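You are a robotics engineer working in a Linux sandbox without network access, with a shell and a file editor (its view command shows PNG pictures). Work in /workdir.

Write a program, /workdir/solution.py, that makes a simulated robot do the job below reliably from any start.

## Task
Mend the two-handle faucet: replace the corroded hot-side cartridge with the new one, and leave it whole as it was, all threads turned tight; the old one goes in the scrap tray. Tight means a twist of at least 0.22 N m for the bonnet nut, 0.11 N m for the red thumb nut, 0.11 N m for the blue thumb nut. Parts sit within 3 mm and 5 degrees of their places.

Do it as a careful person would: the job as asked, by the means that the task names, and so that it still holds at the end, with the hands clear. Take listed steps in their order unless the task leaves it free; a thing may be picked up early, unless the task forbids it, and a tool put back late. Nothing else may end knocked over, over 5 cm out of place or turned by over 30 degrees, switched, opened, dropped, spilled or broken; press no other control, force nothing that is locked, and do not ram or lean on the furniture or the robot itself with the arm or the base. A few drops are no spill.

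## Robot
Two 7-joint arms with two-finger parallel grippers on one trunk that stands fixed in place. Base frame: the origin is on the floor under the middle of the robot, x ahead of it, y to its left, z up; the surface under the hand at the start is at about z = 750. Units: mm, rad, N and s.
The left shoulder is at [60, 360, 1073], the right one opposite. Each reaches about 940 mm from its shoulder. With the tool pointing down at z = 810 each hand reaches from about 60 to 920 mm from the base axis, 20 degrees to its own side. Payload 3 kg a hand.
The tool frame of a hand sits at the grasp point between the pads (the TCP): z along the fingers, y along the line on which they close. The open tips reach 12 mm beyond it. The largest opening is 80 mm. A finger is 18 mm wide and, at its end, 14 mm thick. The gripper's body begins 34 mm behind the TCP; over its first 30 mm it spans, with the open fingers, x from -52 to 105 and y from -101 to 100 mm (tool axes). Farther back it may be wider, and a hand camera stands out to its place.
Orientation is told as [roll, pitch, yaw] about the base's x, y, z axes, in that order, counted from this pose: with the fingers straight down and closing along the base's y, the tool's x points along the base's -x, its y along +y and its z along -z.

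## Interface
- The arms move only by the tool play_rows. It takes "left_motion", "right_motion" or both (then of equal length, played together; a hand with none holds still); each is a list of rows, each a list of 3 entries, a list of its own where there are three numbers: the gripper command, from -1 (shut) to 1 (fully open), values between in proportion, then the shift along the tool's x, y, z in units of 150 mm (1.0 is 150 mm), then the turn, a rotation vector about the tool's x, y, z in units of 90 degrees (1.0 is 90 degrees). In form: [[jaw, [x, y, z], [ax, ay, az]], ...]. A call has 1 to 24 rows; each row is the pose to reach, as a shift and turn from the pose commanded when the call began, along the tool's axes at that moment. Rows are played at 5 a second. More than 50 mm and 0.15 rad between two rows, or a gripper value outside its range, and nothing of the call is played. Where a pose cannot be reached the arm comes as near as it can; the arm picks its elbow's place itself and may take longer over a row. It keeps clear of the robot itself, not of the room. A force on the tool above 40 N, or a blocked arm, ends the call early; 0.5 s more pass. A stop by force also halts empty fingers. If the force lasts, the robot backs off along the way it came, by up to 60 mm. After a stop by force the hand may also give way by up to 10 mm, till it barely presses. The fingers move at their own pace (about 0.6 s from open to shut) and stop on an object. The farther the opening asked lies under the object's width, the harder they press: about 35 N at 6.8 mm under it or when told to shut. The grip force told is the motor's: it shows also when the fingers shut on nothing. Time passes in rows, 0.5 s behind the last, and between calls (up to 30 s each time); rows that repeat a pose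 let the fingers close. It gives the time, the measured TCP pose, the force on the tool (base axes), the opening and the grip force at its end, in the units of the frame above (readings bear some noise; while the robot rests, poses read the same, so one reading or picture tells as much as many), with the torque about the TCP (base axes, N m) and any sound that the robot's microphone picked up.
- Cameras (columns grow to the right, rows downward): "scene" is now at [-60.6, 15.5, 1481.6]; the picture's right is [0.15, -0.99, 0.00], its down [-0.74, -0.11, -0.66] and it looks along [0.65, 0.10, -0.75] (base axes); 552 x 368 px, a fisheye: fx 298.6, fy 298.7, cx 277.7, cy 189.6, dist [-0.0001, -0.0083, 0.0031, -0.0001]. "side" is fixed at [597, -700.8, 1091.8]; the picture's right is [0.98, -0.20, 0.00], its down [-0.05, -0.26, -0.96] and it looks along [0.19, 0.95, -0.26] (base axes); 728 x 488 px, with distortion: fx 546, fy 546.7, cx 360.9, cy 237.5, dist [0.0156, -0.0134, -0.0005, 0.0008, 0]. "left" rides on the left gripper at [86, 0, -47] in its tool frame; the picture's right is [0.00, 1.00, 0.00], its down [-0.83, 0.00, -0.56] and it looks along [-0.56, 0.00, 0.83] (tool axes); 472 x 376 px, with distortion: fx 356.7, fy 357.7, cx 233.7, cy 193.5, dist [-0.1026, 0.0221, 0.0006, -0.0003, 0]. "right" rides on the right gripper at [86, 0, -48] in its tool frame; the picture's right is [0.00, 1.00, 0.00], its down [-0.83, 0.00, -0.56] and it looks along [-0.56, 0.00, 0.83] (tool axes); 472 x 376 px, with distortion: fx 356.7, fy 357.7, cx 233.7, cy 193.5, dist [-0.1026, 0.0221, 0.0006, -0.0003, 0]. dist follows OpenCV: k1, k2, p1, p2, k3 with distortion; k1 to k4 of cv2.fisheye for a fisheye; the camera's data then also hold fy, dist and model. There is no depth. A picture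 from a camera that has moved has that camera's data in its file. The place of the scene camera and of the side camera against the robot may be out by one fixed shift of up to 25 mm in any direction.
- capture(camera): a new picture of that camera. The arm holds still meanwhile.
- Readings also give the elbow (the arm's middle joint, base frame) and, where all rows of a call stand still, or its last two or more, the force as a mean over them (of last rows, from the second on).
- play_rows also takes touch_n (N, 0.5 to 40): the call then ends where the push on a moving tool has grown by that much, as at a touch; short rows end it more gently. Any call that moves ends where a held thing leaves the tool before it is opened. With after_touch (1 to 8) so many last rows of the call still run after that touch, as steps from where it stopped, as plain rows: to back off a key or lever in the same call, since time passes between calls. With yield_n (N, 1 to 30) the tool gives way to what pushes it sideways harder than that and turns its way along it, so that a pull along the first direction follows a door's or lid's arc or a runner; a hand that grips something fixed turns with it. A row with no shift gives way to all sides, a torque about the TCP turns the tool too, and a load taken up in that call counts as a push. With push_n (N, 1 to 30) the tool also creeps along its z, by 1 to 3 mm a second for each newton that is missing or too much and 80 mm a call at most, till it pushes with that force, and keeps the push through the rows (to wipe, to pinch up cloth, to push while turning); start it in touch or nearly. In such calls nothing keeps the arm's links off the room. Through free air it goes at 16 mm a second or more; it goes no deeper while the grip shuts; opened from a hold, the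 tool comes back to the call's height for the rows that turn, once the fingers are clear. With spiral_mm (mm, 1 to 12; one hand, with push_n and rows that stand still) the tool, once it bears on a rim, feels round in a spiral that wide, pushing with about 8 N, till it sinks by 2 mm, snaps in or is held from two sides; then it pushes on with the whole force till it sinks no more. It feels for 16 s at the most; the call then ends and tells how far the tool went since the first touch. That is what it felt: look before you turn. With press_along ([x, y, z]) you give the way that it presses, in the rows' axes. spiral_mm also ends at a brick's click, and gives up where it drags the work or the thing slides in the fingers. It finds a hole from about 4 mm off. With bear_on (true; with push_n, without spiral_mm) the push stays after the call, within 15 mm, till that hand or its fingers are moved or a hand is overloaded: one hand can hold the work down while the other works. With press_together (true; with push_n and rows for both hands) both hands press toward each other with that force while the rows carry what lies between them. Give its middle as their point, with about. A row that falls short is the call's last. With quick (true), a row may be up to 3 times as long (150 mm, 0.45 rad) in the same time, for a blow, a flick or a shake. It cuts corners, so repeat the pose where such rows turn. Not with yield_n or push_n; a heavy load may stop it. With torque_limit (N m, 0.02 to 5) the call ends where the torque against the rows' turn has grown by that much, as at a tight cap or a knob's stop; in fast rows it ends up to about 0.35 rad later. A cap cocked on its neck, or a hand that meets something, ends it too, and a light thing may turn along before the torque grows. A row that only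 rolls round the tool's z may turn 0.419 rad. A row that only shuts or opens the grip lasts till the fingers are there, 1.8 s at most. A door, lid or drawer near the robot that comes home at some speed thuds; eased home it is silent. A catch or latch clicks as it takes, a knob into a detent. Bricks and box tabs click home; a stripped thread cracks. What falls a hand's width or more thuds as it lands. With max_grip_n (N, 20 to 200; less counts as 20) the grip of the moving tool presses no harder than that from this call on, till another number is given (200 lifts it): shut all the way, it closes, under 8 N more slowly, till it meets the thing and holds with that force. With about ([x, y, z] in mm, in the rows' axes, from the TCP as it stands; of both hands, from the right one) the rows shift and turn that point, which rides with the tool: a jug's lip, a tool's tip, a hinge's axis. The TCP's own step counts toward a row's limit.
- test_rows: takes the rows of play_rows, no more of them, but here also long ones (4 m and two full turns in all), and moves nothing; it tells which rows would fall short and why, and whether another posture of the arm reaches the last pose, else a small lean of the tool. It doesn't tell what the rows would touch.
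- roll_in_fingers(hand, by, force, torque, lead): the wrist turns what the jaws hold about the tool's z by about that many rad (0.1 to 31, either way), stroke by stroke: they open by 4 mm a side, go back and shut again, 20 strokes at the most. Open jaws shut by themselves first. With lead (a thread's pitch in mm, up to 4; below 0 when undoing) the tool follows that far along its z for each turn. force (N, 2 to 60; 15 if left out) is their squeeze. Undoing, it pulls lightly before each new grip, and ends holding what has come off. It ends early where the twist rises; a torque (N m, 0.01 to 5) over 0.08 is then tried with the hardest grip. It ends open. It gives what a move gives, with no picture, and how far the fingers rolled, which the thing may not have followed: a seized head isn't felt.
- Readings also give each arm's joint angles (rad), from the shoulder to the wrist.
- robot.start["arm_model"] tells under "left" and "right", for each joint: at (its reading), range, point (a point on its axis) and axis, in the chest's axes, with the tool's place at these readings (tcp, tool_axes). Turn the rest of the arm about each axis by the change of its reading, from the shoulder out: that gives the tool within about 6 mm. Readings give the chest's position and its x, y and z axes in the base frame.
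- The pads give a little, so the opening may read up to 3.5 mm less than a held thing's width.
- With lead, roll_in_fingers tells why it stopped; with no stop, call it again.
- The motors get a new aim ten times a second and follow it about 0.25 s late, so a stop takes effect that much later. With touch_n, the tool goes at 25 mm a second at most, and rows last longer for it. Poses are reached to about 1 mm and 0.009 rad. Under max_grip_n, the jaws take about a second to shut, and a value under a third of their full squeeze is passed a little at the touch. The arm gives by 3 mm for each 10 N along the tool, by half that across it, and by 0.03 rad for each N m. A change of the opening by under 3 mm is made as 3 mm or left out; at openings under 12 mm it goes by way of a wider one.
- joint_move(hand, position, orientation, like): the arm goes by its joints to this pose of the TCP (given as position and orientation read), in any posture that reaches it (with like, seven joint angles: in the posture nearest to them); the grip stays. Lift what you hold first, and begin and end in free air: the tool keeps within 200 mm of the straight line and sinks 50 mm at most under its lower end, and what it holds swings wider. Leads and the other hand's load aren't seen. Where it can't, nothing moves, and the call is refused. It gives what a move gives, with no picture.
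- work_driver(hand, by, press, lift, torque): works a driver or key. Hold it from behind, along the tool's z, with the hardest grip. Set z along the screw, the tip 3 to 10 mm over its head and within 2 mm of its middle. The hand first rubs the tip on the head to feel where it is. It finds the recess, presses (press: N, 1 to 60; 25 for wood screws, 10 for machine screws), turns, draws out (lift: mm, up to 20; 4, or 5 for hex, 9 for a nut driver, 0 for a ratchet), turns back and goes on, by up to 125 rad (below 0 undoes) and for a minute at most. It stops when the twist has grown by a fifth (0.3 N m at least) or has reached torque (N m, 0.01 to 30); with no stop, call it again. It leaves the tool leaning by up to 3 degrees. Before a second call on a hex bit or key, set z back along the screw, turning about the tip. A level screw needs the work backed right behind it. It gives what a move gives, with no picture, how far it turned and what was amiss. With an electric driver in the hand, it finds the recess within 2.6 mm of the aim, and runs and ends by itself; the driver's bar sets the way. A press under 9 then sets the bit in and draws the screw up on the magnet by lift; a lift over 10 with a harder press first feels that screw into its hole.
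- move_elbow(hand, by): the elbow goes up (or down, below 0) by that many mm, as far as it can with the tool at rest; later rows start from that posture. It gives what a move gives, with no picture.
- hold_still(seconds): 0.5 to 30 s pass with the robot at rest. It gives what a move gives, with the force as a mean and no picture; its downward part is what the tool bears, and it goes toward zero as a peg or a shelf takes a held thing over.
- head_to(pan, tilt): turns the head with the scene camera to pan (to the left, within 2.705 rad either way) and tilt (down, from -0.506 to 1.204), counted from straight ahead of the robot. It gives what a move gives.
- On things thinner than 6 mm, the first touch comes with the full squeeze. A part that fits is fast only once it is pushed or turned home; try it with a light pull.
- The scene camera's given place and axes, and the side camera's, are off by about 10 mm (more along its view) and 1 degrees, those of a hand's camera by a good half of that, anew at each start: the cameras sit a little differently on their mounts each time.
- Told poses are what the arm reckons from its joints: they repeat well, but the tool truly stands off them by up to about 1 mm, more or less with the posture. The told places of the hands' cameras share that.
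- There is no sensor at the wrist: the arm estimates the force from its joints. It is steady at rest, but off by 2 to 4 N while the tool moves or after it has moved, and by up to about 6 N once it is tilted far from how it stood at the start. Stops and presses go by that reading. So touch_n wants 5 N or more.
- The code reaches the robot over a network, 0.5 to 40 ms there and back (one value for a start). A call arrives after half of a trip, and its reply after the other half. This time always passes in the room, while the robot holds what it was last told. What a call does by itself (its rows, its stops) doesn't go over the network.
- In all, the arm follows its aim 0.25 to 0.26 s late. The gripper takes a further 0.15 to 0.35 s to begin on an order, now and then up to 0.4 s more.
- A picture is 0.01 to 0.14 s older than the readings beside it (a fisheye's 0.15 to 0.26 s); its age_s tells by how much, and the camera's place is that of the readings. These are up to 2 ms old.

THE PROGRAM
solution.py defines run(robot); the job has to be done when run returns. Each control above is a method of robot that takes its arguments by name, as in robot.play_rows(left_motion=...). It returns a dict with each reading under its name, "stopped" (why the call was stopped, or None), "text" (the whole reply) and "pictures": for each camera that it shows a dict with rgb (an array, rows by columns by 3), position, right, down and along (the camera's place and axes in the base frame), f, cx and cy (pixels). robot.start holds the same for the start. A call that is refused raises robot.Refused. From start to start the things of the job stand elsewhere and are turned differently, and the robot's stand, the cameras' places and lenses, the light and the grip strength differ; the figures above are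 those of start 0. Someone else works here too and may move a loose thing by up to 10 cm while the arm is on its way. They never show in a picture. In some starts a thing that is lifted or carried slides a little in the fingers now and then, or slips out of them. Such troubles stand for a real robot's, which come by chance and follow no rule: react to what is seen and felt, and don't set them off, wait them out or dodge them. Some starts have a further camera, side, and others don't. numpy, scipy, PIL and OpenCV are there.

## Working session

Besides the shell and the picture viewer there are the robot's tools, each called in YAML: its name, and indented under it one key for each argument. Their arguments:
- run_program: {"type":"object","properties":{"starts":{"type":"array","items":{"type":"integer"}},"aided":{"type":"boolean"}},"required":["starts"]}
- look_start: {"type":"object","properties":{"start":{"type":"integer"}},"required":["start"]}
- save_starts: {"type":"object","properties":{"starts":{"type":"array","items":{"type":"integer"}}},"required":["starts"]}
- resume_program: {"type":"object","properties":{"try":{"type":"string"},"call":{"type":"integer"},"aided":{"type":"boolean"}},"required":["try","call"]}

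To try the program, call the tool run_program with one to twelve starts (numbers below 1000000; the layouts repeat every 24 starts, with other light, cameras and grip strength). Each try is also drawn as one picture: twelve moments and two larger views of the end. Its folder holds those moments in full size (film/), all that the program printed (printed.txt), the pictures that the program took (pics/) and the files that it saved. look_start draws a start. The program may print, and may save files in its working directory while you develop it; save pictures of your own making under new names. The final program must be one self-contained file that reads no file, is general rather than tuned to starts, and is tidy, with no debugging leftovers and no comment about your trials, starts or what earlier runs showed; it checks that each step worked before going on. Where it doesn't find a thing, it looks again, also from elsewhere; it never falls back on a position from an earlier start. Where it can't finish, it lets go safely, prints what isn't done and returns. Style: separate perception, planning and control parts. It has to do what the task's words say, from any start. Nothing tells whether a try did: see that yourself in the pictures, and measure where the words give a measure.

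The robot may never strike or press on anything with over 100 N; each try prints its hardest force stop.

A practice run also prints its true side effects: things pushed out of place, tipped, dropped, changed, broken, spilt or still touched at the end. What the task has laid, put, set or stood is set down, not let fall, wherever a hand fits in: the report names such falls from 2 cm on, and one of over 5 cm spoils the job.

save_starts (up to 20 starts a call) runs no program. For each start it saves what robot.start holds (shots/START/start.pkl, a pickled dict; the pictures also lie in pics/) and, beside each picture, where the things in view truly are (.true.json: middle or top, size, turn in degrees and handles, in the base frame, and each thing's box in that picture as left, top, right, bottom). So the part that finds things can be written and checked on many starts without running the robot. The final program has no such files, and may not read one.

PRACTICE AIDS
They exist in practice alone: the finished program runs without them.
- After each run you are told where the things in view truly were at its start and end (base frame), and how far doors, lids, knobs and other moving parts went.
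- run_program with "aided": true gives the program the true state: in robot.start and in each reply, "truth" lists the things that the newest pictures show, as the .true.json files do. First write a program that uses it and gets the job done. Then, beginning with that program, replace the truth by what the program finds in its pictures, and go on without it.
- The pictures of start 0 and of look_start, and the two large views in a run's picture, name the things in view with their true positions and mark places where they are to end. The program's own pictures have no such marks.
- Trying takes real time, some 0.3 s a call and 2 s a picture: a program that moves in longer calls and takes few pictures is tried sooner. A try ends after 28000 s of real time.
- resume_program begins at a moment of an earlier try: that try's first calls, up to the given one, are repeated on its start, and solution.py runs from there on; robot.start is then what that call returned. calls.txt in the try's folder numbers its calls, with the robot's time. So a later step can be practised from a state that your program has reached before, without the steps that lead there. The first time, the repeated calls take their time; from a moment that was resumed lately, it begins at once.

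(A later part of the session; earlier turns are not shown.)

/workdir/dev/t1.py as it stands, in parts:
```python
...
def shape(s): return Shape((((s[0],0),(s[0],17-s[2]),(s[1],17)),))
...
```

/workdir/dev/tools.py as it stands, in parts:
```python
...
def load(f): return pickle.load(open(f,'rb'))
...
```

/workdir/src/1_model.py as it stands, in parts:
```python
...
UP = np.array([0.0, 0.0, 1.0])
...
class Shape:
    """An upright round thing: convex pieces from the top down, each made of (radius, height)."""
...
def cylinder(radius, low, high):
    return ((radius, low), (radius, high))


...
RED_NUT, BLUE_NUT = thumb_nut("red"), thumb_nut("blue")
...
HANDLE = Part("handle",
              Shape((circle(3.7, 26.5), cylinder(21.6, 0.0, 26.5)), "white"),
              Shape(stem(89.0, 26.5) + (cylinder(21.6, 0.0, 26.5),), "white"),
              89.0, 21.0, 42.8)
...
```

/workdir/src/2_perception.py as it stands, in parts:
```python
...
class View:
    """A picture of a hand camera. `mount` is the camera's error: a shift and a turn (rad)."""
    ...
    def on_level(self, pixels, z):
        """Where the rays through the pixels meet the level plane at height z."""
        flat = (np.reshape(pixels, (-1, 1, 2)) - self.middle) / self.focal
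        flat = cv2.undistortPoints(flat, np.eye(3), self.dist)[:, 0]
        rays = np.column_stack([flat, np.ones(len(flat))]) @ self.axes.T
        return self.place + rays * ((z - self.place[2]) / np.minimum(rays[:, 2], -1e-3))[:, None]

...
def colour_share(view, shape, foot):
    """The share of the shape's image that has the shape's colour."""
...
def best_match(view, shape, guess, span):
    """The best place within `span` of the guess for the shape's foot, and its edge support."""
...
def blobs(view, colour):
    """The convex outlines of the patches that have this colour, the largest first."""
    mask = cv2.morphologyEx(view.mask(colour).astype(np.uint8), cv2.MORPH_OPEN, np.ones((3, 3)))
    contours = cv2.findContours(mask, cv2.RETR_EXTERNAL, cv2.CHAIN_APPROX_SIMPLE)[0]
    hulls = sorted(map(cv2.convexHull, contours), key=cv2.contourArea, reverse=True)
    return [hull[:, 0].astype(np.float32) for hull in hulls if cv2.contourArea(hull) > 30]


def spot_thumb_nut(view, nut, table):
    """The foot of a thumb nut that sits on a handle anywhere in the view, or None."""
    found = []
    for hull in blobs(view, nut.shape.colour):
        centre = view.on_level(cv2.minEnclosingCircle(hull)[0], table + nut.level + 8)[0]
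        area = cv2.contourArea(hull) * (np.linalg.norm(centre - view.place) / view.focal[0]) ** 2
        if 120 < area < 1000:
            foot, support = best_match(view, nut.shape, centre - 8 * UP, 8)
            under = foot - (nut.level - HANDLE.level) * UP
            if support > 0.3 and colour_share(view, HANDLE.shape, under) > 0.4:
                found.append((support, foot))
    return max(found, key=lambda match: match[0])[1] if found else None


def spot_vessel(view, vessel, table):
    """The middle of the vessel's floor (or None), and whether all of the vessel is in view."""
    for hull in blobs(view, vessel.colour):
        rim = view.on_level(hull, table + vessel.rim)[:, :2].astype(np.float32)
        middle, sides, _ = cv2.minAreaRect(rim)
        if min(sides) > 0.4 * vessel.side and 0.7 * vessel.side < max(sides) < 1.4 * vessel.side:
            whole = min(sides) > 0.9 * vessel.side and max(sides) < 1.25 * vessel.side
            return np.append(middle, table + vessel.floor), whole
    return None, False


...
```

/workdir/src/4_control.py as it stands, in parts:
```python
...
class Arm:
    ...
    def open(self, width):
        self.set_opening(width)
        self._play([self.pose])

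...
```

```bash
cd /workdir && cat src/5_job.py; cat dev/hook.py dev/build.sh dev/tools.py dev/t4.py dev/mont.py
```

```text
# ======================================================================================
# The job
# ======================================================================================

ATTEMPTS = 4
FOUND = 0.45        # the least edge support at which a shape counts as found


class Job:
    def __init__(self, robot):
        self.robot = robot
        self.left, self.right = Arm(robot, "left"), Arm(robot, "right")
        self.bench = Bench()
        self.yaws = {}      # the hand's yaw with which each part was last set down

    def steps(self):
        return [
            ("find the faucet", self.find_faucet),
            ("take off the red thumb nut", lambda: self.take_off(RED_NUT)),
            ("take off the handle", lambda: self.take_off(HANDLE)),
            ("take off the trim cover", lambda: self.take_off(COVER)),
            ("take off the bonnet nut", lambda: self.take_off(BONNET)),
            ("take out the old cartridge", lambda: self.take_off(OLD_CARTRIDGE)),
            ("put the old cartridge in the scrap tray", self.scrap_old_cartridge),
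            ("fit the new cartridge", lambda: self.put_on(NEW_CARTRIDGE, SOCKET)),
            ("fit and tighten the bonnet nut", lambda: self.put_on(BONNET, NEW_CARTRIDGE)),
            ("fit the trim cover", lambda: self.put_on(COVER, BONNET)),
            ("fit the handle", lambda: self.put_on(HANDLE, COVER)),
            ("fit and tighten the red thumb nut", lambda: self.put_on(RED_NUT, HANDLE)),
            ("check the height of the hot side", self.check_height),
            ("make sure that the blue thumb nut is tight", self.tighten_blue_nut),
        ]

    # ---- finding things ----

    def travel(self, arm, pose):
        arm.travel(pose, self.bench.travel_height(arm.held))

    def view_of(self, arm, target, yaw, tilt=0.0, higher=0.0):
        z = max(self.bench.travel_height(arm.held), target[2] + 65) + higher
        self.travel(arm, replace(viewpoint(target, yaw, tilt, z), lead=arm.pose.lead))
        return arm.look()

    def views_around(self, arm, place, tilt=0.0):
        """Wider views of the place and of what is around it."""
        yaw = arm.pose.yaw if tilt else arm.facing(place)
        for forward, aside in ((0, 0), (-90, 0), (0, 100), (0, -100), (70, 0)):
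            target = place + forward * heading(0) + aside * heading(90)
            try:
                yield self.view_of(arm, target, yaw, tilt, higher=70)
            except Dropped:
                raise
            except Trouble:
                yield arm.look()

    def calibrate(self, arm, shape, foot):
        """Views the thing from all round. Gives the calibration, yet to be finished."""
        calibration = Calibration(shape, foot)
        arm.set_opening(80)
        for yaw, higher, aside in ((10, 55, 40), (10, 55, -40), (100, 55, 0), (100, 4, 0),
                                   (-80, 4, 0), (-80, 55, 0), (-170, 20, 0)):
            yaw += arm.facing(foot)
            point = at_height(calibration.foot, self.bench.travel_height() + higher)
            self.travel(arm, Pose(point + aside * heading(yaw + 90), yaw))
            calibration.add(arm.look())
            arm.mount = calibration.mount
        if len(calibration.sightings) < 6:
            raise Trouble(f"the {arm.side} camera has lost sight of what it is calibrated on")
        return calibration

    def finish_calibration(self, arm, calibration, foot_height):
        if calibration.finish(foot_height) > 1.2:
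            raise Trouble(f"the views of the {arm.side} camera disagree")
        arm.mount, arm.calibrated = calibration.mount, True

    def first_views(self):
        for arm in (self.left, self.right):
            yield View(self.robot.start["pictures"][arm.side], arm.mount)
        for y in (200, 0, 400):
            self.travel(self.left, Pose(np.array([520.0, y, self.bench.table + 330]), 0.0))
            yield self.left.look()

    def find_faucet(self):
        arm, bench = self.left, self.bench
        sights = (spot_thumb_nut(view, RED_NUT, bench.table) for view in self.first_views())
        foot = next((foot for foot in sights if foot is not None), None)
        if foot is None:
            raise Trouble("the red thumb nut is nowhere to be seen")
        calibration = self.calibrate(arm, RED_NUT.shape, foot)
        bench.table = self.feel_top(calibration.foot) - FAUCET_HEIGHT
        self.finish_calibration(arm, calibration, bench.table + RED_NUT.level)
        bench.hot = calibration.foot
        bench.left = heading(90)
        for view in self.views_around(arm, bench.cold + 80 * bench.left):
            blue = spot_thumb_nut(view, BLUE_NUT, bench.table)
            if blue is not None and abs(np.linalg.norm(bench.hot - blue) - HANDLES_APART) < 8:
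                bench.left = heading(bearing(bench.hot - blue))
                break
        else:
            raise Trouble("the cold side is nowhere to be seen")
        bench.places[NEW_CARTRIDGE] = self.find_vessel(arm, DISH, bench.hot + 135 * bench.left)

    def feel_top(self, foot):
        """The height of the red thumb nut's top, felt with the shut fingers."""
        arm, top = self.left, self.bench.table + FAUCET_HEIGHT
        arm.set_opening(0)
        self.travel(arm, Pose(at_height(foot, top + 26), arm.pose.yaw))
        heights = []
        for _ in range(ATTEMPTS):
            if not arm.feel(arm.pose.at(top - 10)):
                heights.append(arm.tcp[2] - 12.3)
            arm.go(arm.pose.moved(6 * UP))
            if len(heights) > 1 and abs(heights[-1] - heights[-2]) < 0.7:
                return np.mean(heights[-2:])
        raise Trouble("the top of the red thumb nut cannot be felt")

    def find_vessel(self, arm, vessel, guess):
        guess = at_height(guess, self.bench.table)
        for view in self.views_around(arm, guess):
            place, whole = spot_vessel(view, vessel, self.bench.table)
            if place is not None and not whole:
                view = self.view_of(arm, place, arm.pose.yaw, higher=70)
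                place, whole = spot_vessel(view, vessel, self.bench.table)
            if whole:
                self.bench.places[vessel] = place
                return place
        raise Trouble(f"the {vessel.name} is nowhere to be seen")

    def find(self, arm, name, shape, guess, yaw, tilt):
        """The foot of the shape, from a view right over it."""
        for _ in range(ATTEMPTS):
            view = self.view_of(arm, guess + shape.height * UP, yaw, tilt)
            foot, support = best_match(view, shape, guess, 8)
            if support > FOUND:
                return foot
            for view in self.views_around(arm, guess, tilt):
                foot, support = best_match(view, shape, guess, 140)
                if support > FOUND:
                    break
            else:
                break
            guess = foot
        raise Trouble(f"the {name} is nowhere to be seen")

    def find_hot_side(self, top, yaw, tilt):
        """Finds the hot side's axis anew, by the part that is topmost on it."""
        self.bench.hot = self.find(self.left, top.name, top.fitted, self.bench.seat(top), yaw, tilt)
        return self.bench.hot

    # ---- handling ----

    def work_yaw(self, part):
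        """The yaw of the left hand for this part at the faucet."""
        along = bearing(self.bench.left)
        return along + {BONNET: 25, COVER: 0, OLD_CARTRIDGE: -180, NEW_CARTRIDGE: -180}.get(part, -90)

    def stroke_range(self, arm, part):
        if part.tilt:
            return self.work_yaw(part) - 30, self.work_yaw(part) + 30
        facing = arm.facing(self.bench.seat(part))
        return facing - 170, facing + 100

    def close_on(self, arm, part, foot, yaw, force=LIGHT_GRIP):
        """Goes down round the part and grips it. Gives whether the part is held."""
        goal = Pose(foot + part.grip * UP, yaw, part.tilt)
        above = foot[2] + part.shape.height + 16
        if np.linalg.norm((arm.pose.point - goal.point)[:2]) > 5 or abs(arm.pose.yaw - yaw) > 1:
            self.travel(arm, goal.at(max(above, arm.pose.point[2])))
        arm.go(goal.at(above), step=25)
        arm.trim()
        if not arm.feel(goal) and not arm.feel(goal, TOUCH + 2):
            if arm.point[2] > goal.point[2] + 2:
                return False
            arm.go(arm.pose.moved(0.7 * UP))
        if not arm.grip(part, force):
            arm.open(part.opening)
            return False
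        lead = arm.pose.lead + (foot - arm.point) @ heading(yaw)
        arm.pose = replace(arm.pose.moved(lead * heading(yaw)), lead=lead)
        self.hang = arm.point[2] - foot[2]
        return True

    def pick_up(self, arm, part):
        """Finds a part that stands loose, and lifts it."""
        bench = self.bench
        for _ in range(ATTEMPTS):
            arm.set_opening(part.opening)
            foot = bench.places[part]
            liked = self.yaws.get(part, self.work_yaw(part)) if arm is self.left else 0.0
            low, high = (30, 150) if part.tilt else arm.facing(foot) + np.array([-170, 100])
            yaw = bench.grasp_yaw(part, foot, liked, low, high)
            foot = bench.places[part] = self.find(arm, part.name, part.shape, foot, yaw, part.tilt)
            yaw = bench.grasp_yaw(part, foot, liked, low, high)
            self.travel(arm, Pose(foot + (part.shape.height + 38) * UP, yaw, part.tilt))
            foot, support = best_match(arm.look(), part.shape, foot, 6)
            if support > 0.8 * FOUND and self.close_on(arm, part, foot, yaw):
                arm.go(arm.pose.moved(20 * UP), step=10)
                return
        raise Trouble(f"the {part.name} cannot be picked up")

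    def set_down(self, arm, part, foot, yaw):
        """Lowers the held part until it stands, and lets go."""
        pose = Pose(foot + (self.hang + 14) * UP, yaw, part.tilt, arm.pose.lead)
        self.travel(arm, pose)
        low = pose.moved(-20 * UP)
        if arm.feel(low) or (arm.point[2] > low.point[2] + 8 and arm.feel(low, TOUCH + 2)):
            raise Trouble(f"there is nothing under the {part.name}")
        self.bench.places[part], self.yaws[part] = at_height(arm.point, foot[2]), yaw
        self.let_go(arm, part)

    def let_go(self, arm, part):
        arm.open(part.opening)
        arm.go(arm.pose.moved((part.shape.height - self.hang + 20) * UP), step=20)
        arm.pose = replace(arm.pose.moved(-arm.pose.lead * heading(arm.pose.yaw)), lead=0.0)

    def regrip(self, arm, part, yaw, force=LIGHT_GRIP):
        """Opens the fingers, swings back to this yaw and takes the nut again."""
        arm.open(part.opening - 3)
        arm.bias = np.zeros(3)
        arm.go(Pose(at_height(self.bench.seat(part), arm.pose.point[2]), yaw, part.tilt))
        if not arm.grip(part, force):
            raise Trouble(f"the {part.name} is not between the fingers")

    def unscrew(self, arm, part):
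        low, high = self.stroke_range(arm, part)
        turned = 0.0
        for _ in range(int((part.turns + 2) * 360 / (high - low))):
            start = arm.pose.yaw
            follows = arm.stroke(high, part.pitch)
            turned += (high - start) * follows
            if turned > (part.turns - 0.05) * 360 and arm.pulls_free():
                return
            self.regrip(arm, part, low, LIGHT_GRIP if follows else FIRM_GRIP)
        raise Trouble(f"the {part.name} does not come off")

    def screw_on(self, arm, part):
        low, high = self.stroke_range(arm, part)
        arm.go(arm.pose.moved(-0.7 * UP))
        turned = 0.0
        while turned < (part.turns + 1.5) * 360:
            start = arm.pose.yaw
            if arm.stroke(low, part.pitch):
                turned += start - low
            elif turned > (part.turns - 0.4) * 360:
                return self.tighten(arm, part)
            else:
                raise Trouble(f"the {part.name} jams on its thread")
            self.regrip(arm, part, high)
        raise Trouble(f"the {part.name} does not take on its thread")

    def tighten(self, arm, part):
        """Turns the nut on until a firm grip slips round it, which takes well over the twist asked."""
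        high = self.stroke_range(arm, part)[1]
        for _ in range(3 * ATTEMPTS):
            self.regrip(arm, part, high, FIRM_GRIP)
            if not arm.stroke(high - 60, 0.0):
                return
        raise Trouble(f"the {part.name} does not get tight")

    def insert(self, arm, part, below):
        """Lowers the held part over the stem, or into the socket, until it bears."""
        bench = self.bench
        yaw = self.stroke_range(arm, part)[1] if part is RED_NUT else self.work_yaw(part)
        axis = self.find_hot_side(below, yaw, part.tilt)
        pose = Pose(axis, yaw, part.tilt, arm.pose.lead)
        base = bench.table + self.hang
        seated = base + part.level + part.pitch * part.turns
        self.travel(arm, pose.at(arm.pose.point[2]))
        arm.go(pose.at(base + (SOCKET_RIM if below is SOCKET else STEM_TIP) + 6), step=20)
        arm.trim()
        if part.level < STEM_SHOULDER and below is not SOCKET and arm.feel(pose.at(base + STEM_SHOULDER + 3)):
            arm.trim()
        for attempt in range(ATTEMPTS):
            arm.feel(arm.pose.at(seated - 5), TOUCH + 2 * min(attempt, 1))
            if arm.point[2] < seated + 1.5:
                return
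            if attempt:
                arm.spiral_in()
        raise Trouble(f"the {part.name} does not go home")

    # ---- the steps ----

    def take_off(self, part):
        arm, bench = self.left, self.bench
        yaw = self.stroke_range(arm, part)[0] if part is RED_NUT else self.work_yaw(part)
        arm.set_opening(part.opening)
        for _ in range(ATTEMPTS):
            foot = self.find_hot_side(part, yaw, part.tilt)
            if self.close_on(arm, part, foot, yaw, FIRM_GRIP if part.pitch else LIGHT_GRIP):
                break
        else:
            raise Trouble(f"the {part.name} cannot be gripped")
        if part.pitch:
            self.unscrew(arm, part)
        elif not arm.pulls_free():
            raise Trouble(f"the {part.name} is stuck")
        arm.go(arm.pose.at(bench.travel_height(part)), step=12)
        yaw = bearing(bench.left) if part.tilt else self.work_yaw(part)
        lefts = range(-240, -330, -20) if part is OLD_CARTRIDGE else range(60, 300, 20)
        self.set_down(arm, part, bench.free_spot(part, yaw, lefts), yaw)

    def scrap_old_cartridge(self):
        arm, bench, part = self.right, self.bench, OLD_CARTRIDGE
        self.rest(self.left)
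        calibration = self.calibrate(arm, part.shape, bench.places[part])
        self.finish_calibration(arm, calibration, bench.table)
        self.find_vessel(arm, TRAY, bench.cold - 140 * bench.left + 30 * bench.front)
        self.pick_up(arm, part)
        floor = self.find_vessel(arm, TRAY, bench.places[TRAY])
        self.set_down(arm, part, floor, arm.pose.yaw)
        self.find(arm, part.name, part.shape, floor, arm.pose.yaw, 0.0)
        self.rest(arm)

    def put_on(self, part, below):
        arm = self.left
        self.pick_up(arm, part)
        self.insert(arm, part, below)
        del self.bench.places[part]
        if part.pitch:
            self.screw_on(arm, part)
        self.let_go(arm, part)

    def check_height(self):
        self.find_hot_side(RED_NUT, self.left.pose.yaw, 0.0)
        if abs(self.feel_top(self.bench.hot) - self.bench.table - FAUCET_HEIGHT) > 1.5:
            raise Trouble("the red thumb nut stands at another height than before")

    def tighten_blue_nut(self):
        bench, part = self.bench, BLUE_NUT
        arm, other = (self.left, self.right) if bench.cold[1] > 0 else (self.right, self.left)
        self.rest(other)
        arm.set_opening(part.opening)
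        yaw = arm.facing(bench.cold) + 30
        foot = self.find(arm, part.name, part.shape, bench.seat(part), yaw, 0.0)
        if not self.close_on(arm, part, foot, yaw, FIRM_GRIP):
            raise Trouble(f"the {part.name} cannot be gripped")
        if arm.stroke(yaw - 60, 0.0):
            raise Trouble(f"the {part.name} does not get tight")
        self.let_go(arm, part)

    def rest(self, arm):
        """Takes the hand up and back, out of the way."""
        self.travel(arm, Pose(np.array([500.0, arm.shoulder[1], self.bench.table + 260]), 0.0))


def run(robot):
    job = Job(robot)
    steps = job.steps()
    for done, (_, step) in enumerate(steps):
        try:
            step()
        except (Trouble, robot.Refused) as trouble:
            print(f"Stopped: {trouble}. Not done: " + "; ".join(name for name, _ in steps[done:]) + ".")
            break
    else:
        print("The faucet is mended and the old cartridge is in the scrap tray.")
    for arm in (job.left, job.right):
        job.rest(arm)


# ---------------- development hook ----------------
import pickle as _pk, time as _time, traceback as _tb, functools as _ft, json as _json
np.set_printoptions(precision=1, suppress=True, linewidth=200)
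_S = dict(n=0, t=0.0, calls=0, truth={}, depth=0, job=None)
_T0 = _time.time()
def _log(*a): print(f"{_S['t']:6.1f} #{_S['calls']}", *a, flush=True)
def _key(t): return t['name'] + ('' if t['name'] not in ('trim cover', 'faucet handle') else '*' if _cold(t) else '')
def _cold(t):
    b = _S['truth'].get('blue thumb nut')
    return b is not None and np.hypot(t['centre'][0] - b[0], t['centre'][1] - b[1]) < 8
_WATCH = ('two-handle', 'new cart', 'corroded', 'trim', 'faucet handle', 'bonnet', 'red th', 'blue th', 'scrap', 'spares')
def _truth(r, quiet=False):
    out = []
    for t in sorted(r.get('truth') or [], key=lambda t: not t['name'].startswith('blue')):
        if t['name'].startswith(_WATCH) and 'centre' in t:
            v = (*t['centre'], t['yaw'], t.get('tilt') or 0); k = _key(t); o = _S['truth'].get(k)
            if o is None or max(abs(a - b) for a, b in zip(o, v)) >= 2:
                _S['truth'][k] = v; out.append(f"{k[:9]}({v[0]:.0f},{v[1]:.0f},{v[2]:.0f} y{v[3]:.0f} t{v[4]:.0f})")
    if out and not quiet: _log('   T', ' '.join(out))
class _Robot:
    def __init__(s, r): s._r = r; s.start = r.start; s.Refused = r.Refused; _truth(r.start)
    def __getattr__(s, name):
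        f = getattr(s._r, name)
        def g(**k):
            r = f(**k); _S['calls'] += 1; _S['t'] = r.get('clock', _S['t']); _S['last'] = r
            ex = [l[:260] for l in r['text'].split('\n') if l and not l.startswith(('left_', 'right_', 'chest', 'head', 'clock', 'stops so far'))
                  and 'as much as was asked' not in l and name != 'capture']
            if ex: _log('   !', name, *ex)
            if name == 'capture':
                _S['n'] += 1; j = _S['job']; a = j.left if k['camera'] == 'left' else j.right
                _pk.dump(dict(pic=r['pictures'][k['camera']], mount=a.mount, tcp=a.tcp, axes=a.axes, gap=a.gap, held=a.held and a.held.name, truth=r.get('truth'), t=_S['t']), open(f"p{_S['n']:03d}.pkl", 'wb'))
                _truth(r)
            elif _S['job'] and (_S['job'].left.held or _S['job'].right.held) and not _S.get('hush'): _truth(r)
            return r
        return g
def _fmt(x):
    if isinstance(x, (Part, Vessel)): return x.name
    if isinstance(x, Arm): return x.side[0].upper()
    if isinstance(x, Shape): return f"S{len(x.pieces)}{x.colour}"
    if isinstance(x, (float, np.floating)): return f"{x:.2f}"
    if isinstance(x, tuple): return '(' + ','.join(map(_fmt, x)) + ')'
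    if isinstance(x, Pose): return f"P{x.point}y{x.yaw:.0f}"
    if isinstance(x, (View, Calibration, Job)): return ''
    return str(x)
def _trace(owner, name, extra=None, hush=False):
    f = getattr(owner, name) if not isinstance(owner, dict) else owner[name]
    @_ft.wraps(f)
    def g(*a, **k):
        old = _S.get('hush'); _S['hush'] = old or hush
        try: r = f(*a, **k)
        except Trouble as e: _log('  X', name, type(e).__name__, e); raise
        finally: _S['hush'] = old
        _log('  ', name, ' '.join(map(_fmt, a)), '->', _fmt(r), extra(*a) if extra else '')
        if hush: _truth(_S['last'])
        return r
    if isinstance(owner, dict): owner[name] = g
    else: setattr(owner, name, g)
def _st(a):
    r = _S['last']; return f"pt={a.point} e={a.point-a.pose.point} lead={a.pose.lead:.1f} gap={a.gap} F={np.array(r[a.side+'_ft_force'])} Mz={r[a.side+'_moment'][2]}"
_trace(globals(), 'best_match', lambda *a: f"p{_S['n']}")
_trace(globals(), 'spot_vessel')
_trace(Calibration, 'finish', lambda c, z: f"mount={c.mount[:3]} {np.degrees(c.mount[3:])} foot={c.foot}")
for _n in ('feel', 'pulls_free', 'spiral_in'): _trace(Arm, _n, lambda a, *r: _st(a), hush=True)
_trace(Arm, 'stroke', lambda a, *r: _st(a), hush=True)
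for _n in ('close_on', 'set_down', 'insert'): _trace(Job, _n, lambda j, a, *r: _st(a) + f" hang={getattr(j,'hang',0):.1f}")
_trace(Job, 'feel_top')
_steps = Job.steps
def _logged_steps(self):
    _S['job'] = self
    def wrap(n, f):
        def g(): _log('STEP', n, f"rt={_time.time()-_T0:.0f}"); f()
        return g
    return [(n, wrap(n, f)) for n, f in _steps(self)]
Job.steps = _logged_steps
_run = run
def run(robot):
    try: _run(_Robot(robot))
    except Exception: _tb.print_exc(); print(_tb.format_exc())
    _log('END', f"rt={_time.time()-_T0:.0f}"); print(' ' * 2500)
cd /workdir; cat src/[1-9]_*.py > solution.py; [ "$1" = final ] || cat dev/hook.py >> solution.py; python3 -m py_compile solution.py && wc -l solution.py
import pickle,glob,os,sys,time
for f in sorted(glob.glob('/workdir/src/[1-9]_*.py')): exec(open(f).read())
np.set_printoptions(precision=2,suppress=True,linewidth=200)
def load(f): return pickle.load(open(f,'rb'))
def draw(view,shape,foot,size=330,label=''):
    P,N=outline(view,shape,foot); px=view.project(foot+P); c=(px.max(0)+px.min(0))/2; sc=size/(np.ptp(px,axis=0).max()+30)
    M=np.array([[-sc,0,size/2+c[0]*sc],[0,-sc,size/2+c[1]*sc]])
    rgb=view.picture['rgb']; g=np.clip(rgb*(100/max(rgb.mean(),30)),0,255).astype(np.uint8)
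    im=cv2.warpAffine(np.ascontiguousarray(g[:,:,::-1]),M,(size,size),flags=cv2.INTER_CUBIC)
    for p in px[::2]: cv2.circle(im,tuple(np.round((M@[*p,1])*4).astype(int)),3,(255,0,255),-1,cv2.LINE_AA,2)
    cv2.putText(im,label,(3,14),0,0.45,(0,255,255),1); return im
def sheet(ims,cols,out):
    ims=list(ims)
    while len(ims)%cols: ims.append(ims[0]*0)
    cv2.imwrite(out,np.vstack([np.hstack(ims[i:i+cols]) for i in range(0,len(ims),cols)]))
from tools import *
for s in range(24):
    d=load(f'/workdir/shots/{s}/start.pkl'); out=[]
    for side in ('left','right'):
        v=View(d['pictures'][side],np.zeros(6))
        out+=[spot_thumb_nut(v,RED_NUT,750),spot_thumb_nut(v,BLUE_NUT,750),spot_vessel(v,DISH if side=='left' else TRAY,750)]
    print(s,*[o if o is None else (o[:2].round() if not isinstance(o,tuple) else (None if o[0] is None else o[0][:2].round(),o[1])) for o in out])
for s,y in ((0,162),(1,162),(2,162),(3,162),(11,262),(22,62)):
    c=Calibration(RED_NUT.shape,np.array([783,y-8,866.])); t=time.time()
    ok=[c.add(View(load(f'/workdir/runs/010_start{s}/L{i}.pkl')['pic'],c.mount)) for i in (0,4,2,3,1,5,6)]
    m=c.mount.copy(); print(s,ok,m[:3],c.foot,end=' '); print(c.finish(866.),c.mount[:3],np.degrees(c.mount[3:]),c.foot,round(time.time()-t,1))
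import sys,pickle,cv2,numpy as np,os
# usage: mont.py out cols scale rot files...
out,cols,sc,rot=sys.argv[1],int(sys.argv[2]),float(sys.argv[3]),int(sys.argv[4])
ims=[]
for f in sys.argv[5:]:
    im=pickle.load(open(f,'rb'))['pic']['rgb'][:,:,::-1] if f.endswith('pkl') else cv2.imread(f)
    if rot: im=im[::-1,::-1]
    im=cv2.resize(np.ascontiguousarray(im),(int(472*sc),int(376*sc)),interpolation=cv2.INTER_CUBIC)
    cv2.putText(im,os.path.basename(f)[:-4],(5,20),0,0.6,(0,255,255),2); ims.append(im)
while len(ims)%cols: ims.append(ims[0]*0)
cv2.imwrite(out,np.vstack([np.hstack(ims[i:i+cols]) for i in range(0,len(ims),cols)]))
```

```bash
cd /workdir && ls runs | tail -20; ls shots/0 shots/0/pics; cat shots/0/pics/000_left.true.json | head -c 3500; python3 dev/mont.py pics/m.png 3 1.0 0 shots/1/pics/000_left.png shots/5/pics/000_left.png shots/5/pics/000_right.png shots/22/pics/000_left.png shots/22/pics/000_right.png shots/11/pics/000_left.png
```

```text
003_start0
004_start0
005_start0
006_start0
006_start1
006_start2
006_start3
007_start0
007_start1
007_start2
007_start3
008_start0
009_start0
010_start0
010_start1
010_start11
010_start2
010_start22
010_start3
shots/0:
pics
start.pkl

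shots/0/pics:
000_left.json
000_left.png
000_left.true.json
000_right.json
000_right.png
000_right.true.json
000_scene.json
000_scene.png
000_scene.true.json
000_side.json
000_side.png
000_side.true.json
{"time_s": 0.0, "things": [{"name": "two-handle faucet", "centre": [730.0, 60.0, 816.0], "size": [300.0, 196.0, 131.0], "yaw": -90.0, "tilt": 0, "foot_top_z": [750.0, 881.0], "box": [-12, 162, 210, 269]}, {"name": "new cartridge", "centre": [773.0, 296.0, 790.0], "size": [24.0, 24.0, 73.0], "yaw": -3.0, "tilt": 0, "foot_top_z": [754.0, 827.0], "box": [260, 218, 277, 256]}, {"name": "trim cover", "centre": [773.0, 162.0, 818.0], "size": [49.0, 49.0, 33.0], "yaw": -90.0, "tilt": 0, "foot_top_z": [802.0, 835.0], "box": [148, 226, 188, 263]}, {"name": "faucet handle", "centre": [773.0, 162.0, 852.0], "size": [44.0, 44.0, 27.0], "yaw": -90.0, "tilt": 0, "foot_top_z": [839.0, 866.0], "box": [144, 248, 183, 287]}, {"name": "trim cover", "centre": [773.0, -42.0, 818.0], "size": [49.0, 49.0, 33.0], "yaw": -90.0, "tilt": 0, "foot_top_z": [802.0, 835.0], "box": [-1, 224, 45, 264]}, {"name": "faucet handle", "centre": [773.0, -42.0, 852.0], "size": [44.0, 44.0, 27.0], "yaw": -90.0, "tilt": 0, "foot_top_z": [839.0, 866.0], "box": [-14, 245, 31, 285]}, {"name": "red thumb nut", "centre": [773.0, 162.0, 874.0], "size": [22.0, 22.0, 17.0], "yaw": -90.0, "tilt": 0, "foot_top_z": [866.0, 883.0], "box": [151, 270, 172, 292]}, {"name": "blue thumb nut", "centre": [773.0, -42.0, 874.0], "size": [22.0, 22.0, 17.0], "yaw": -90.0, "tilt": 0, "foot_top_z": [866.0, 883.0], "box": [-12, 266, 12, 287]}, {"name": "scrap tray inside", "top": [740.0, -180.0, 754.0], "size": [124.0, 124.0], "yaw": -90.0}, {"name": "spares dish", "centre": [773.0, 296.0, 757.0], "size": [100.0, 100.0, 14.0], "yaw": -93.0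, "tilt": 0, "foot_top_z": [750.0, 764.0], "box": [232, 189, 307, 250]}, {"name": "scrap tray", "centre": [740.0, -180.0, 761.0], "size": [130.0, 130.0, 22.0], "yaw": -90.0, "tilt": 0, "foot_top_z": [750.0, 772.0], "box": [-17, 187, 2, 240]}]}
```

View /workdir/pics/m.png

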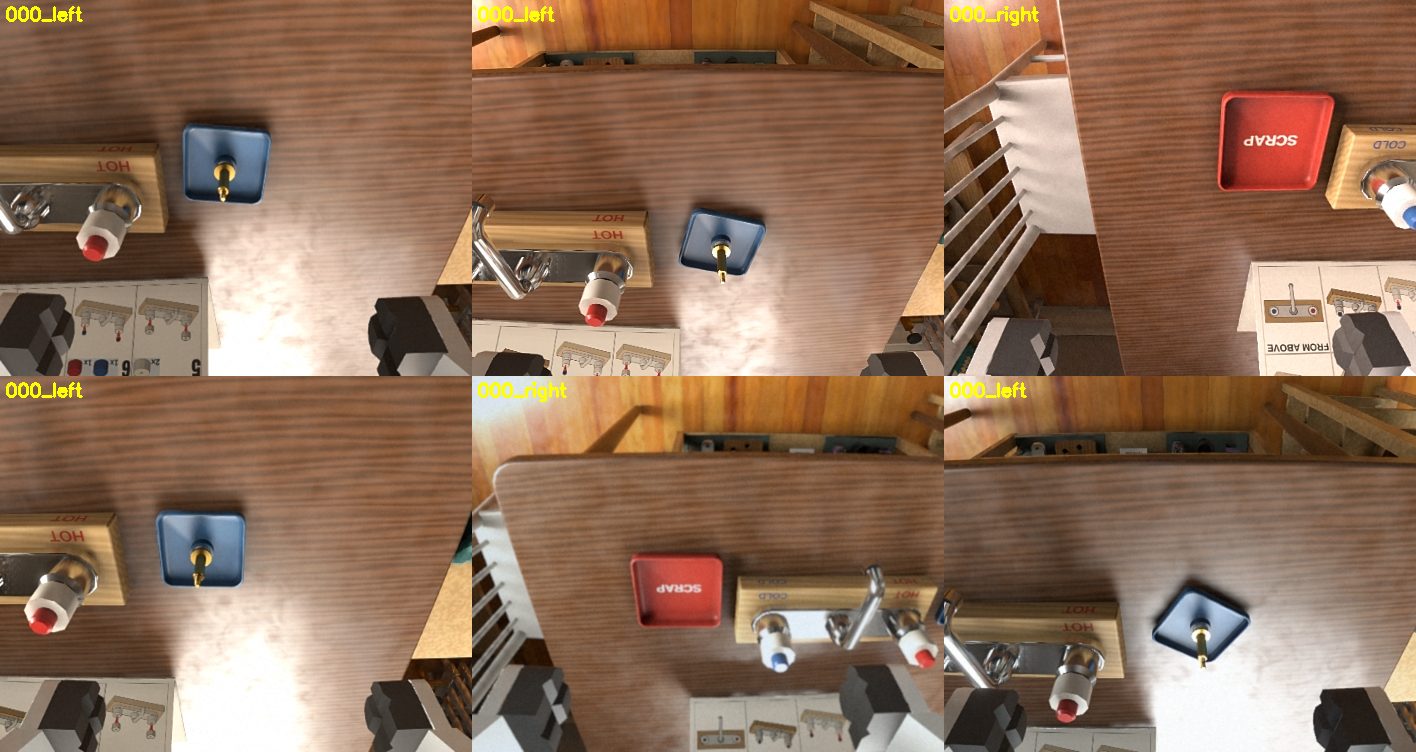

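```bash
cd /workdir/dev && cat > t5.py <<'EOF'
from tools import *
import json
for s in range(24):
    d=load(f'/workdir/shots/{s}/start.pkl')
    tr={}
    for c in ('scene','left','right'):
        for t in json.load(open(f'/workdir/shots/{s}/pics/000_{c}.true.json'))['things']:
            if 'centre' in t: tr[t['name']]=np.array(t['centre'])
    out=[]
    for side in ('left','right'):
        view=View(d['pictures'][side],np.zeros(6))
        for nut in (RED_NUT,BLUE_NUT):
            for hull in blobs(view, nut.shape.colour):
                centre = view.on_level(cv2.minEnclosingCircle(hull)[0], 750 + nut.level + 8)[0]
                area = cv2.contourArea(hull) * (np.linalg.norm(centre - view.place) / view.focal[0]) ** 2
                if 100 < area < 1200:
                    foot, support = best_match(view, nut.shape, centre - 8 * UP, 8)
                    under = foot - (nut.level - HANDLE.level) * UP
                    sh=Shape(tuple(tuple((r,z+27) for r,z in p) for p in nut.shape.pieces)+(cylinder(21.6,0,26.5),),'white')
                    f2,s2=best_match(view,sh,under,3)
                    ok=nut.name in tr and np.linalg.norm((tr[nut.name]-foot)[:2])<25
                    print(s,side,nut.name[:4],'TRUE ' if ok else 'false',foot[:2].round(),f'area {area:.0f} sup {support:.2f} col {colour_share(view,nut.shape,foot):.2f} white {colour_share(view, HANDLE.shape, under):.2f} s2 {s2:.2f}')
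EOF
python3 t5.py > t5.out; grep TRUE t5.out | sort -k14 | awk '{print}' | head -70; echo; grep false t5.out | awk '$NF>0.2'
```

```text
5 left red  TRUE  [784. 207.] area 542 sup 0.86 col 0.83 white 0.33 s2 0.75
1 left red  TRUE  [761. 162.] area 484 sup 0.88 col 0.80 white 0.37 s2 0.76
22 left red  TRUE  [770.  64.] area 520 sup 0.83 col 0.77 white 0.44 s2 0.74
10 left blue TRUE  [762. -29.] area 341 sup 0.45 col 0.73 white 0.45 s2 0.39
9 left blue TRUE  [776. -36.] area 528 sup 0.86 col 0.71 white 0.46 s2 0.77
14 left blue TRUE  [772. -54.] area 148 sup 0.30 col 0.60 white 0.47 s2 0.38
16 left red  TRUE  [755. 163.] area 480 sup 0.88 col 0.80 white 0.48 s2 0.75
19 left red  TRUE  [771. 116.] area 532 sup 0.89 col 0.81 white 0.48 s2 0.78
0 left blue TRUE  [771. -29.] area 244 sup 0.36 col 0.68 white 0.49 s2 0.38
17 left blue TRUE  [788. -52.] area 358 sup 0.47 col 0.72 white 0.49 s2 0.44
3 left blue TRUE  [774. -47.] area 378 sup 0.69 col 0.49 white 0.49 s2 0.62
21 left red  TRUE  [768. 107.] area 426 sup 0.88 col 0.74 white 0.49 s2 0.76
1 right blue TRUE  [777. -36.] area 192 sup 0.83 col 0.39 white 0.50 s2 0.74
20 left red  TRUE  [782. 165.] area 339 sup 0.82 col 0.55 white 0.50 s2 0.74
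18 left red  TRUE  [772. 162.] area 275 sup 0.90 col 0.55 white 0.50 s2 0.76
20 left blue TRUE  [781. -43.] area 564 sup 0.89 col 0.73 white 0.50 s2 0.79
23 left red  TRUE  [765. 106.] area 514 sup 0.88 col 0.82 white 0.51 s2 0.77
9 left red  TRUE  [775. 170.] area 216 sup 0.83 col 0.44 white 0.52 s2 0.71
11 left red  TRUE  [772. 259.] area 489 sup 0.87 col 0.74 white 0.53 s2 0.77
17 left red  TRUE  [785. 159.] area 206 sup 0.81 col 0.47 white 0.54 s2 0.72
2 left blue TRUE  [761. -48.] area 506 sup 0.87 col 0.74 white 0.55 s2 0.76
7 left blue TRUE  [761. -46.] area 341 sup 0.59 col 0.52 white 0.56 s2 0.62
3 left red  TRUE  [776. 159.] area 181 sup 0.74 col 0.35 white 0.57 s2 0.68
10 left red  TRUE  [765. 166.] area 379 sup 0.88 col 0.66 white 0.57 s2 0.70
14 left red  TRUE  [770. 155.] area 194 sup 0.80 col 0.40 white 0.59 s2 0.72
12 left blue TRUE  [771. -37.] area 471 sup 0.55 col 0.72 white 0.60 s2 0.48
14 right blue TRUE  [764. -48.] area 114 sup 0.41 col 0.21 white 0.60 s2 0.51
15 left red  TRUE  [772. 163.] area 372 sup 0.89 col 0.70 white 0.64 s2 0.73
6 left red  TRUE  [756. 163.] area 182 sup 0.80 col 0.39 white 0.65 s2 0.66
4 left red  TRUE  [777. 156.] area 207 sup 0.86 col 0.39 white 0.67 s2 0.73
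0 left red  TRUE  [774. 172.] area 461 sup 0.85 col 0.78 white 0.67 s2 0.74
12 left red  TRUE  [772. 164.] area 409 sup 0.87 col 0.69 white 0.67 s2 0.75
13 left red  TRUE  [767. 158.] area 415 sup 0.85 col 0.73 white 0.68 s2 0.70
8 left red  TRUE  [776. 110.] area 438 sup 0.88 col 0.80 white 0.68 s2 0.76
19 right blue TRUE  [773. -90.] area 341 sup 0.88 col 0.55 white 0.69 s2 0.74
13 right blue TRUE  [779. -41.] area 355 sup 0.70 col 0.56 white 0.70 s2 0.69
23 right blue TRUE  [782. -97.] area 289 sup 0.74 col 0.47 white 0.70 s2 0.73
7 left red  TRUE  [762. 152.] area 185 sup 0.82 col 0.41 white 0.71 s2 0.69
12 right blue TRUE  [783. -27.] area 547 sup 0.90 col 0.86 white 0.71 s2 0.74
10 right blue TRUE  [778. -44.] area 274 sup 0.86 col 0.45 white 0.71 s2 0.75
4 left blue TRUE  [779. -45.] area 541 sup 0.82 col 0.70 white 0.72 s2 0.66
6 right blue TRUE  [769. -49.] area 174 sup 0.84 col 0.40 white 0.72 s2 0.74
17 right blue TRUE  [776. -53.] area 240 sup 0.84 col 0.43 white 0.73 s2 0.76
3 right blue TRUE  [766. -41.] area 458 sup 0.89 col 0.70 white 0.73 s2 0.79
15 right blue TRUE  [771. -34.] area 431 sup 0.70 col 0.62 white 0.74 s2 0.72
4 right blue TRUE  [777. -38.] area 479 sup 0.88 col 0.81 white 0.74 s2 0.74
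21 right blue TRUE  [773. -88.] area 213 sup 0.82 col 0.37 white 0.74 s2 0.75
9 right blue TRUE  [789. -37.] area 602 sup 0.87 col 0.89 white 0.74 s2 0.78
7 right blue TRUE  [765. -53.] area 431 sup 0.88 col 0.62 white 0.75 s2 0.78
22 right red  TRUE  [764.  50.] area 500 sup 0.88 col 0.70 white 0.75 s2 0.79
2 left red  TRUE  [763. 154.] area 196 sup 0.82 col 0.44 white 0.77 s2 0.71
0 right blue TRUE  [780. -29.] area 316 sup 0.84 col 0.53 white 0.77 s2 0.74
5 right blue TRUE  [765.  11.] area 272 sup 0.40 col 0.81 white 0.80 s2 0.47
18 right blue TRUE  [765. -34.] area 235 sup 0.75 col 0.40 white 0.80 s2 0.70
8 right blue TRUE  [775. -96.] area 375 sup 0.87 col 0.53 white 0.80 s2 0.77
22 right blue TRUE  [ 765. -149.] area 190 sup 0.82 col 0.39 white 0.83 s2 0.72

1 left red  false [987.  79.] area 404 sup 0.53 col 0.64 white 0.72 s2 0.32
1 left blue false [985. 116.] area 319 sup 0.54 col 0.54 white 0.75 s2 0.28
2 left blue false [690. 235.] area 359 sup 0.44 col 0.42 white 0.32 s2 0.26
2 right red  false [692. -95.] area 107 sup 0.00 col 0.17 white 0.24 s2 0.32
3 left blue false [669. 245.] area 330 sup 0.38 col 0.33 white 0.29 s2 0.38
3 left blue false [635. 243.] area 252 sup 0.35 col 0.20 white 0.19 s2 0.24
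3 left blue false [663. 291.] area 237 sup 0.42 col 0.27 white 0.35 s2 0.39
3 left blue false [644. 257.] area 124 sup 0.39 col 0.28 white 0.23 s2 0.22
5 left blue false [678. 374.] area 658 sup 0.00 col 0.21 white 0.42 s2 0.29
5 left blue false [687. 320.] area 200 sup 0.40 col 0.21 white 0.50 s2 0.25
8 left red  false [1021.   19.] area 332 sup 0.75 col 0.50 white 0.60 s2 0.40
8 left blue false [1017.   58.] area 363 sup 0.88 col 0.59 white 0.76 s2 0.40
9 left blue false [681. 248.] area 137 sup 0.43 col 0.26 white 0.31 s2 0.25
11 left blue false [625. 396.] area 1166 sup 0.45 col 0.45 white 0.27 s2 0.26
12 left blue false [668. 260.] area 242 sup 0.43 col 0.32 white 0.41 s2 0.25
12 right red  false [1051.   81.] area 372 sup 0.82 col 0.52 white 0.84 s2 0.34
12 right blue false [1052.  122.] area 376 sup 0.79 col 0.49 white 0.86 s2 0.36
13 left red  false [998.  48.] area 342 sup 0.77 col 0.52 white 0.70 s2 0.37
13 left blue false [996.  85.] area 334 sup 0.87 col 0.54 white 0.87 s2 0.40
15 left red  false [1031.   72.] area 339 sup 0.91 col 0.54 white 0.85 s2 0.45
15 left blue false [1033.  110.] area 404 sup 0.91 col 0.64 white 0.84 s2 0.41
16 left blue false [659. 259.] area 159 sup 0.41 col 0.28 white 0.30 s2 0.27
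20 left blue false [692. 265.] area 287 sup 0.30 col 0.30 white 0.17 s2 0.39
21 left blue false [692. 207.] area 207 sup 0.41 col 0.30 white 0.23 s2 0.26
```

```bash
cd /workdir && python3 - <<'EOF'
import re
p='src/2_perception.py'; s=open(p).read()
a=s.index('def spot_thumb_nut'); b=s.index('def spot_vessel')
s=s[:a]+'''def spot_thumb_nut(view, nut, table):
    """The foot of a thumb nut that sits on a handle anywhere in the view, or None."""
    rise = nut.level - HANDLE.level
    cap = tuple(tuple((r, z + rise) for r, z in piece) for piece in nut.shape.pieces)
    capped_handle = Shape(cap + HANDLE.shape.pieces[-1:])
    found = [(None, 0.55)]
    for hull in blobs(view, nut.shape.colour):
        centre = view.on_level(cv2.minEnclosingCircle(hull)[0], table + nut.level + 8)[0]
        area = cv2.contourArea(hull) * (np.linalg.norm(centre - view.place) / view.focal[0]) ** 2
        if 100 < area < 1000:
            foot, _ = best_match(view, nut.shape, centre - 8 * UP, 8)
            found.append((foot, best_match(view, capped_handle, foot - rise * UP, 3)[1]))
    return max(found, key=lambda match: match[1])[0]


'''+s[b:]
open(p,'w').write(s)
p='src/5_job.py'; s=open(p).read()
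s=s.replace("""was last set down
""","""was last set down
        self.hang = 0.0     # how far the held part's foot lies under the hand's point
""")
open(p,'w').write(s)
EOF
cd dev && python3 t4.py | head -24 && cd .. && bash dev/build.sh
```

```text
0 [774. 172.] None (array([769., 307.]), True) None [780. -29.] (array([ 740., -173.]), True)
1 [761. 162.] None (array([732., 288.]), True) None [777. -36.] (array([ 736., -177.]), True)
2 [763. 154.] [761. -48.] (array([757., 284.]), True) None None (array([ 726., -178.]), True)
3 [776. 159.] [774. -47.] (None, False) None [766. -41.] (array([ 729., -180.]), True)
4 [777. 156.] [779. -45.] (array([758., 292.]), True) None [777. -38.] (array([ 741., -173.]), True)
5 [784. 207.] None (None, False) None None (array([ 728., -128.]), True)
6 [756. 163.] None (array([749., 300.]), True) None [769. -49.] (array([ 733., -187.]), True)
7 [762. 152.] [761. -46.] (array([747., 264.]), False) None [765. -53.] (array([ 732., -187.]), True)
8 [776. 110.] None (array([751., 245.]), True) None [775. -96.] (array([ 740., -233.]), True)
9 [775. 170.] [776. -36.] (array([711., 274.]), False) None [789. -37.] (array([ 747., -180.]), True)
10 [765. 166.] None (array([765., 309.]), True) None [778. -44.] (array([ 742., -183.]), True)
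11 [772. 259.] None (array([728., 400.]), False) None None (array([736., -78.]), True)
12 [772. 164.] None (array([717., 297.]), False) None [783. -27.] (array([ 743., -172.]), True)
13 [767. 158.] None (array([756., 307.]), True) None [779. -41.] (array([ 737., -188.]), True)
14 [770. 155.] None (array([740., 308.]), True) None None (array([ 731., -180.]), True)
15 [772. 163.] None (array([774., 312.]), True) None [771. -34.] (array([ 727., -174.]), True)
16 [755. 163.] None (None, False) None None (array([ 748., -174.]), True)
17 [785. 159.] None (array([756., 307.]), True) None [776. -53.] (array([ 741., -189.]), True)
18 [772. 162.] None (array([766., 302.]), True) None [765. -34.] (array([ 731., -168.]), True)
19 [771. 116.] None (array([749., 240.]), True) None [773. -90.] (array([ 738., -227.]), True)
20 [782. 165.] [781. -43.] (array([772., 310.]), True) None None (array([ 735., -184.]), True)
21 [768. 107.] None (None, False) None [773. -88.] (array([ 738., -228.]), True)
22 [770.  64.] None (array([762., 204.]), True) [764.  50.] [ 765. -149.] (array([ 730., -285.]), True)
23 [765. 106.] None (array([753., 263.]), True) None [782. -97.] (array([ 743., -237.]), True)
1107 solution.py
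```

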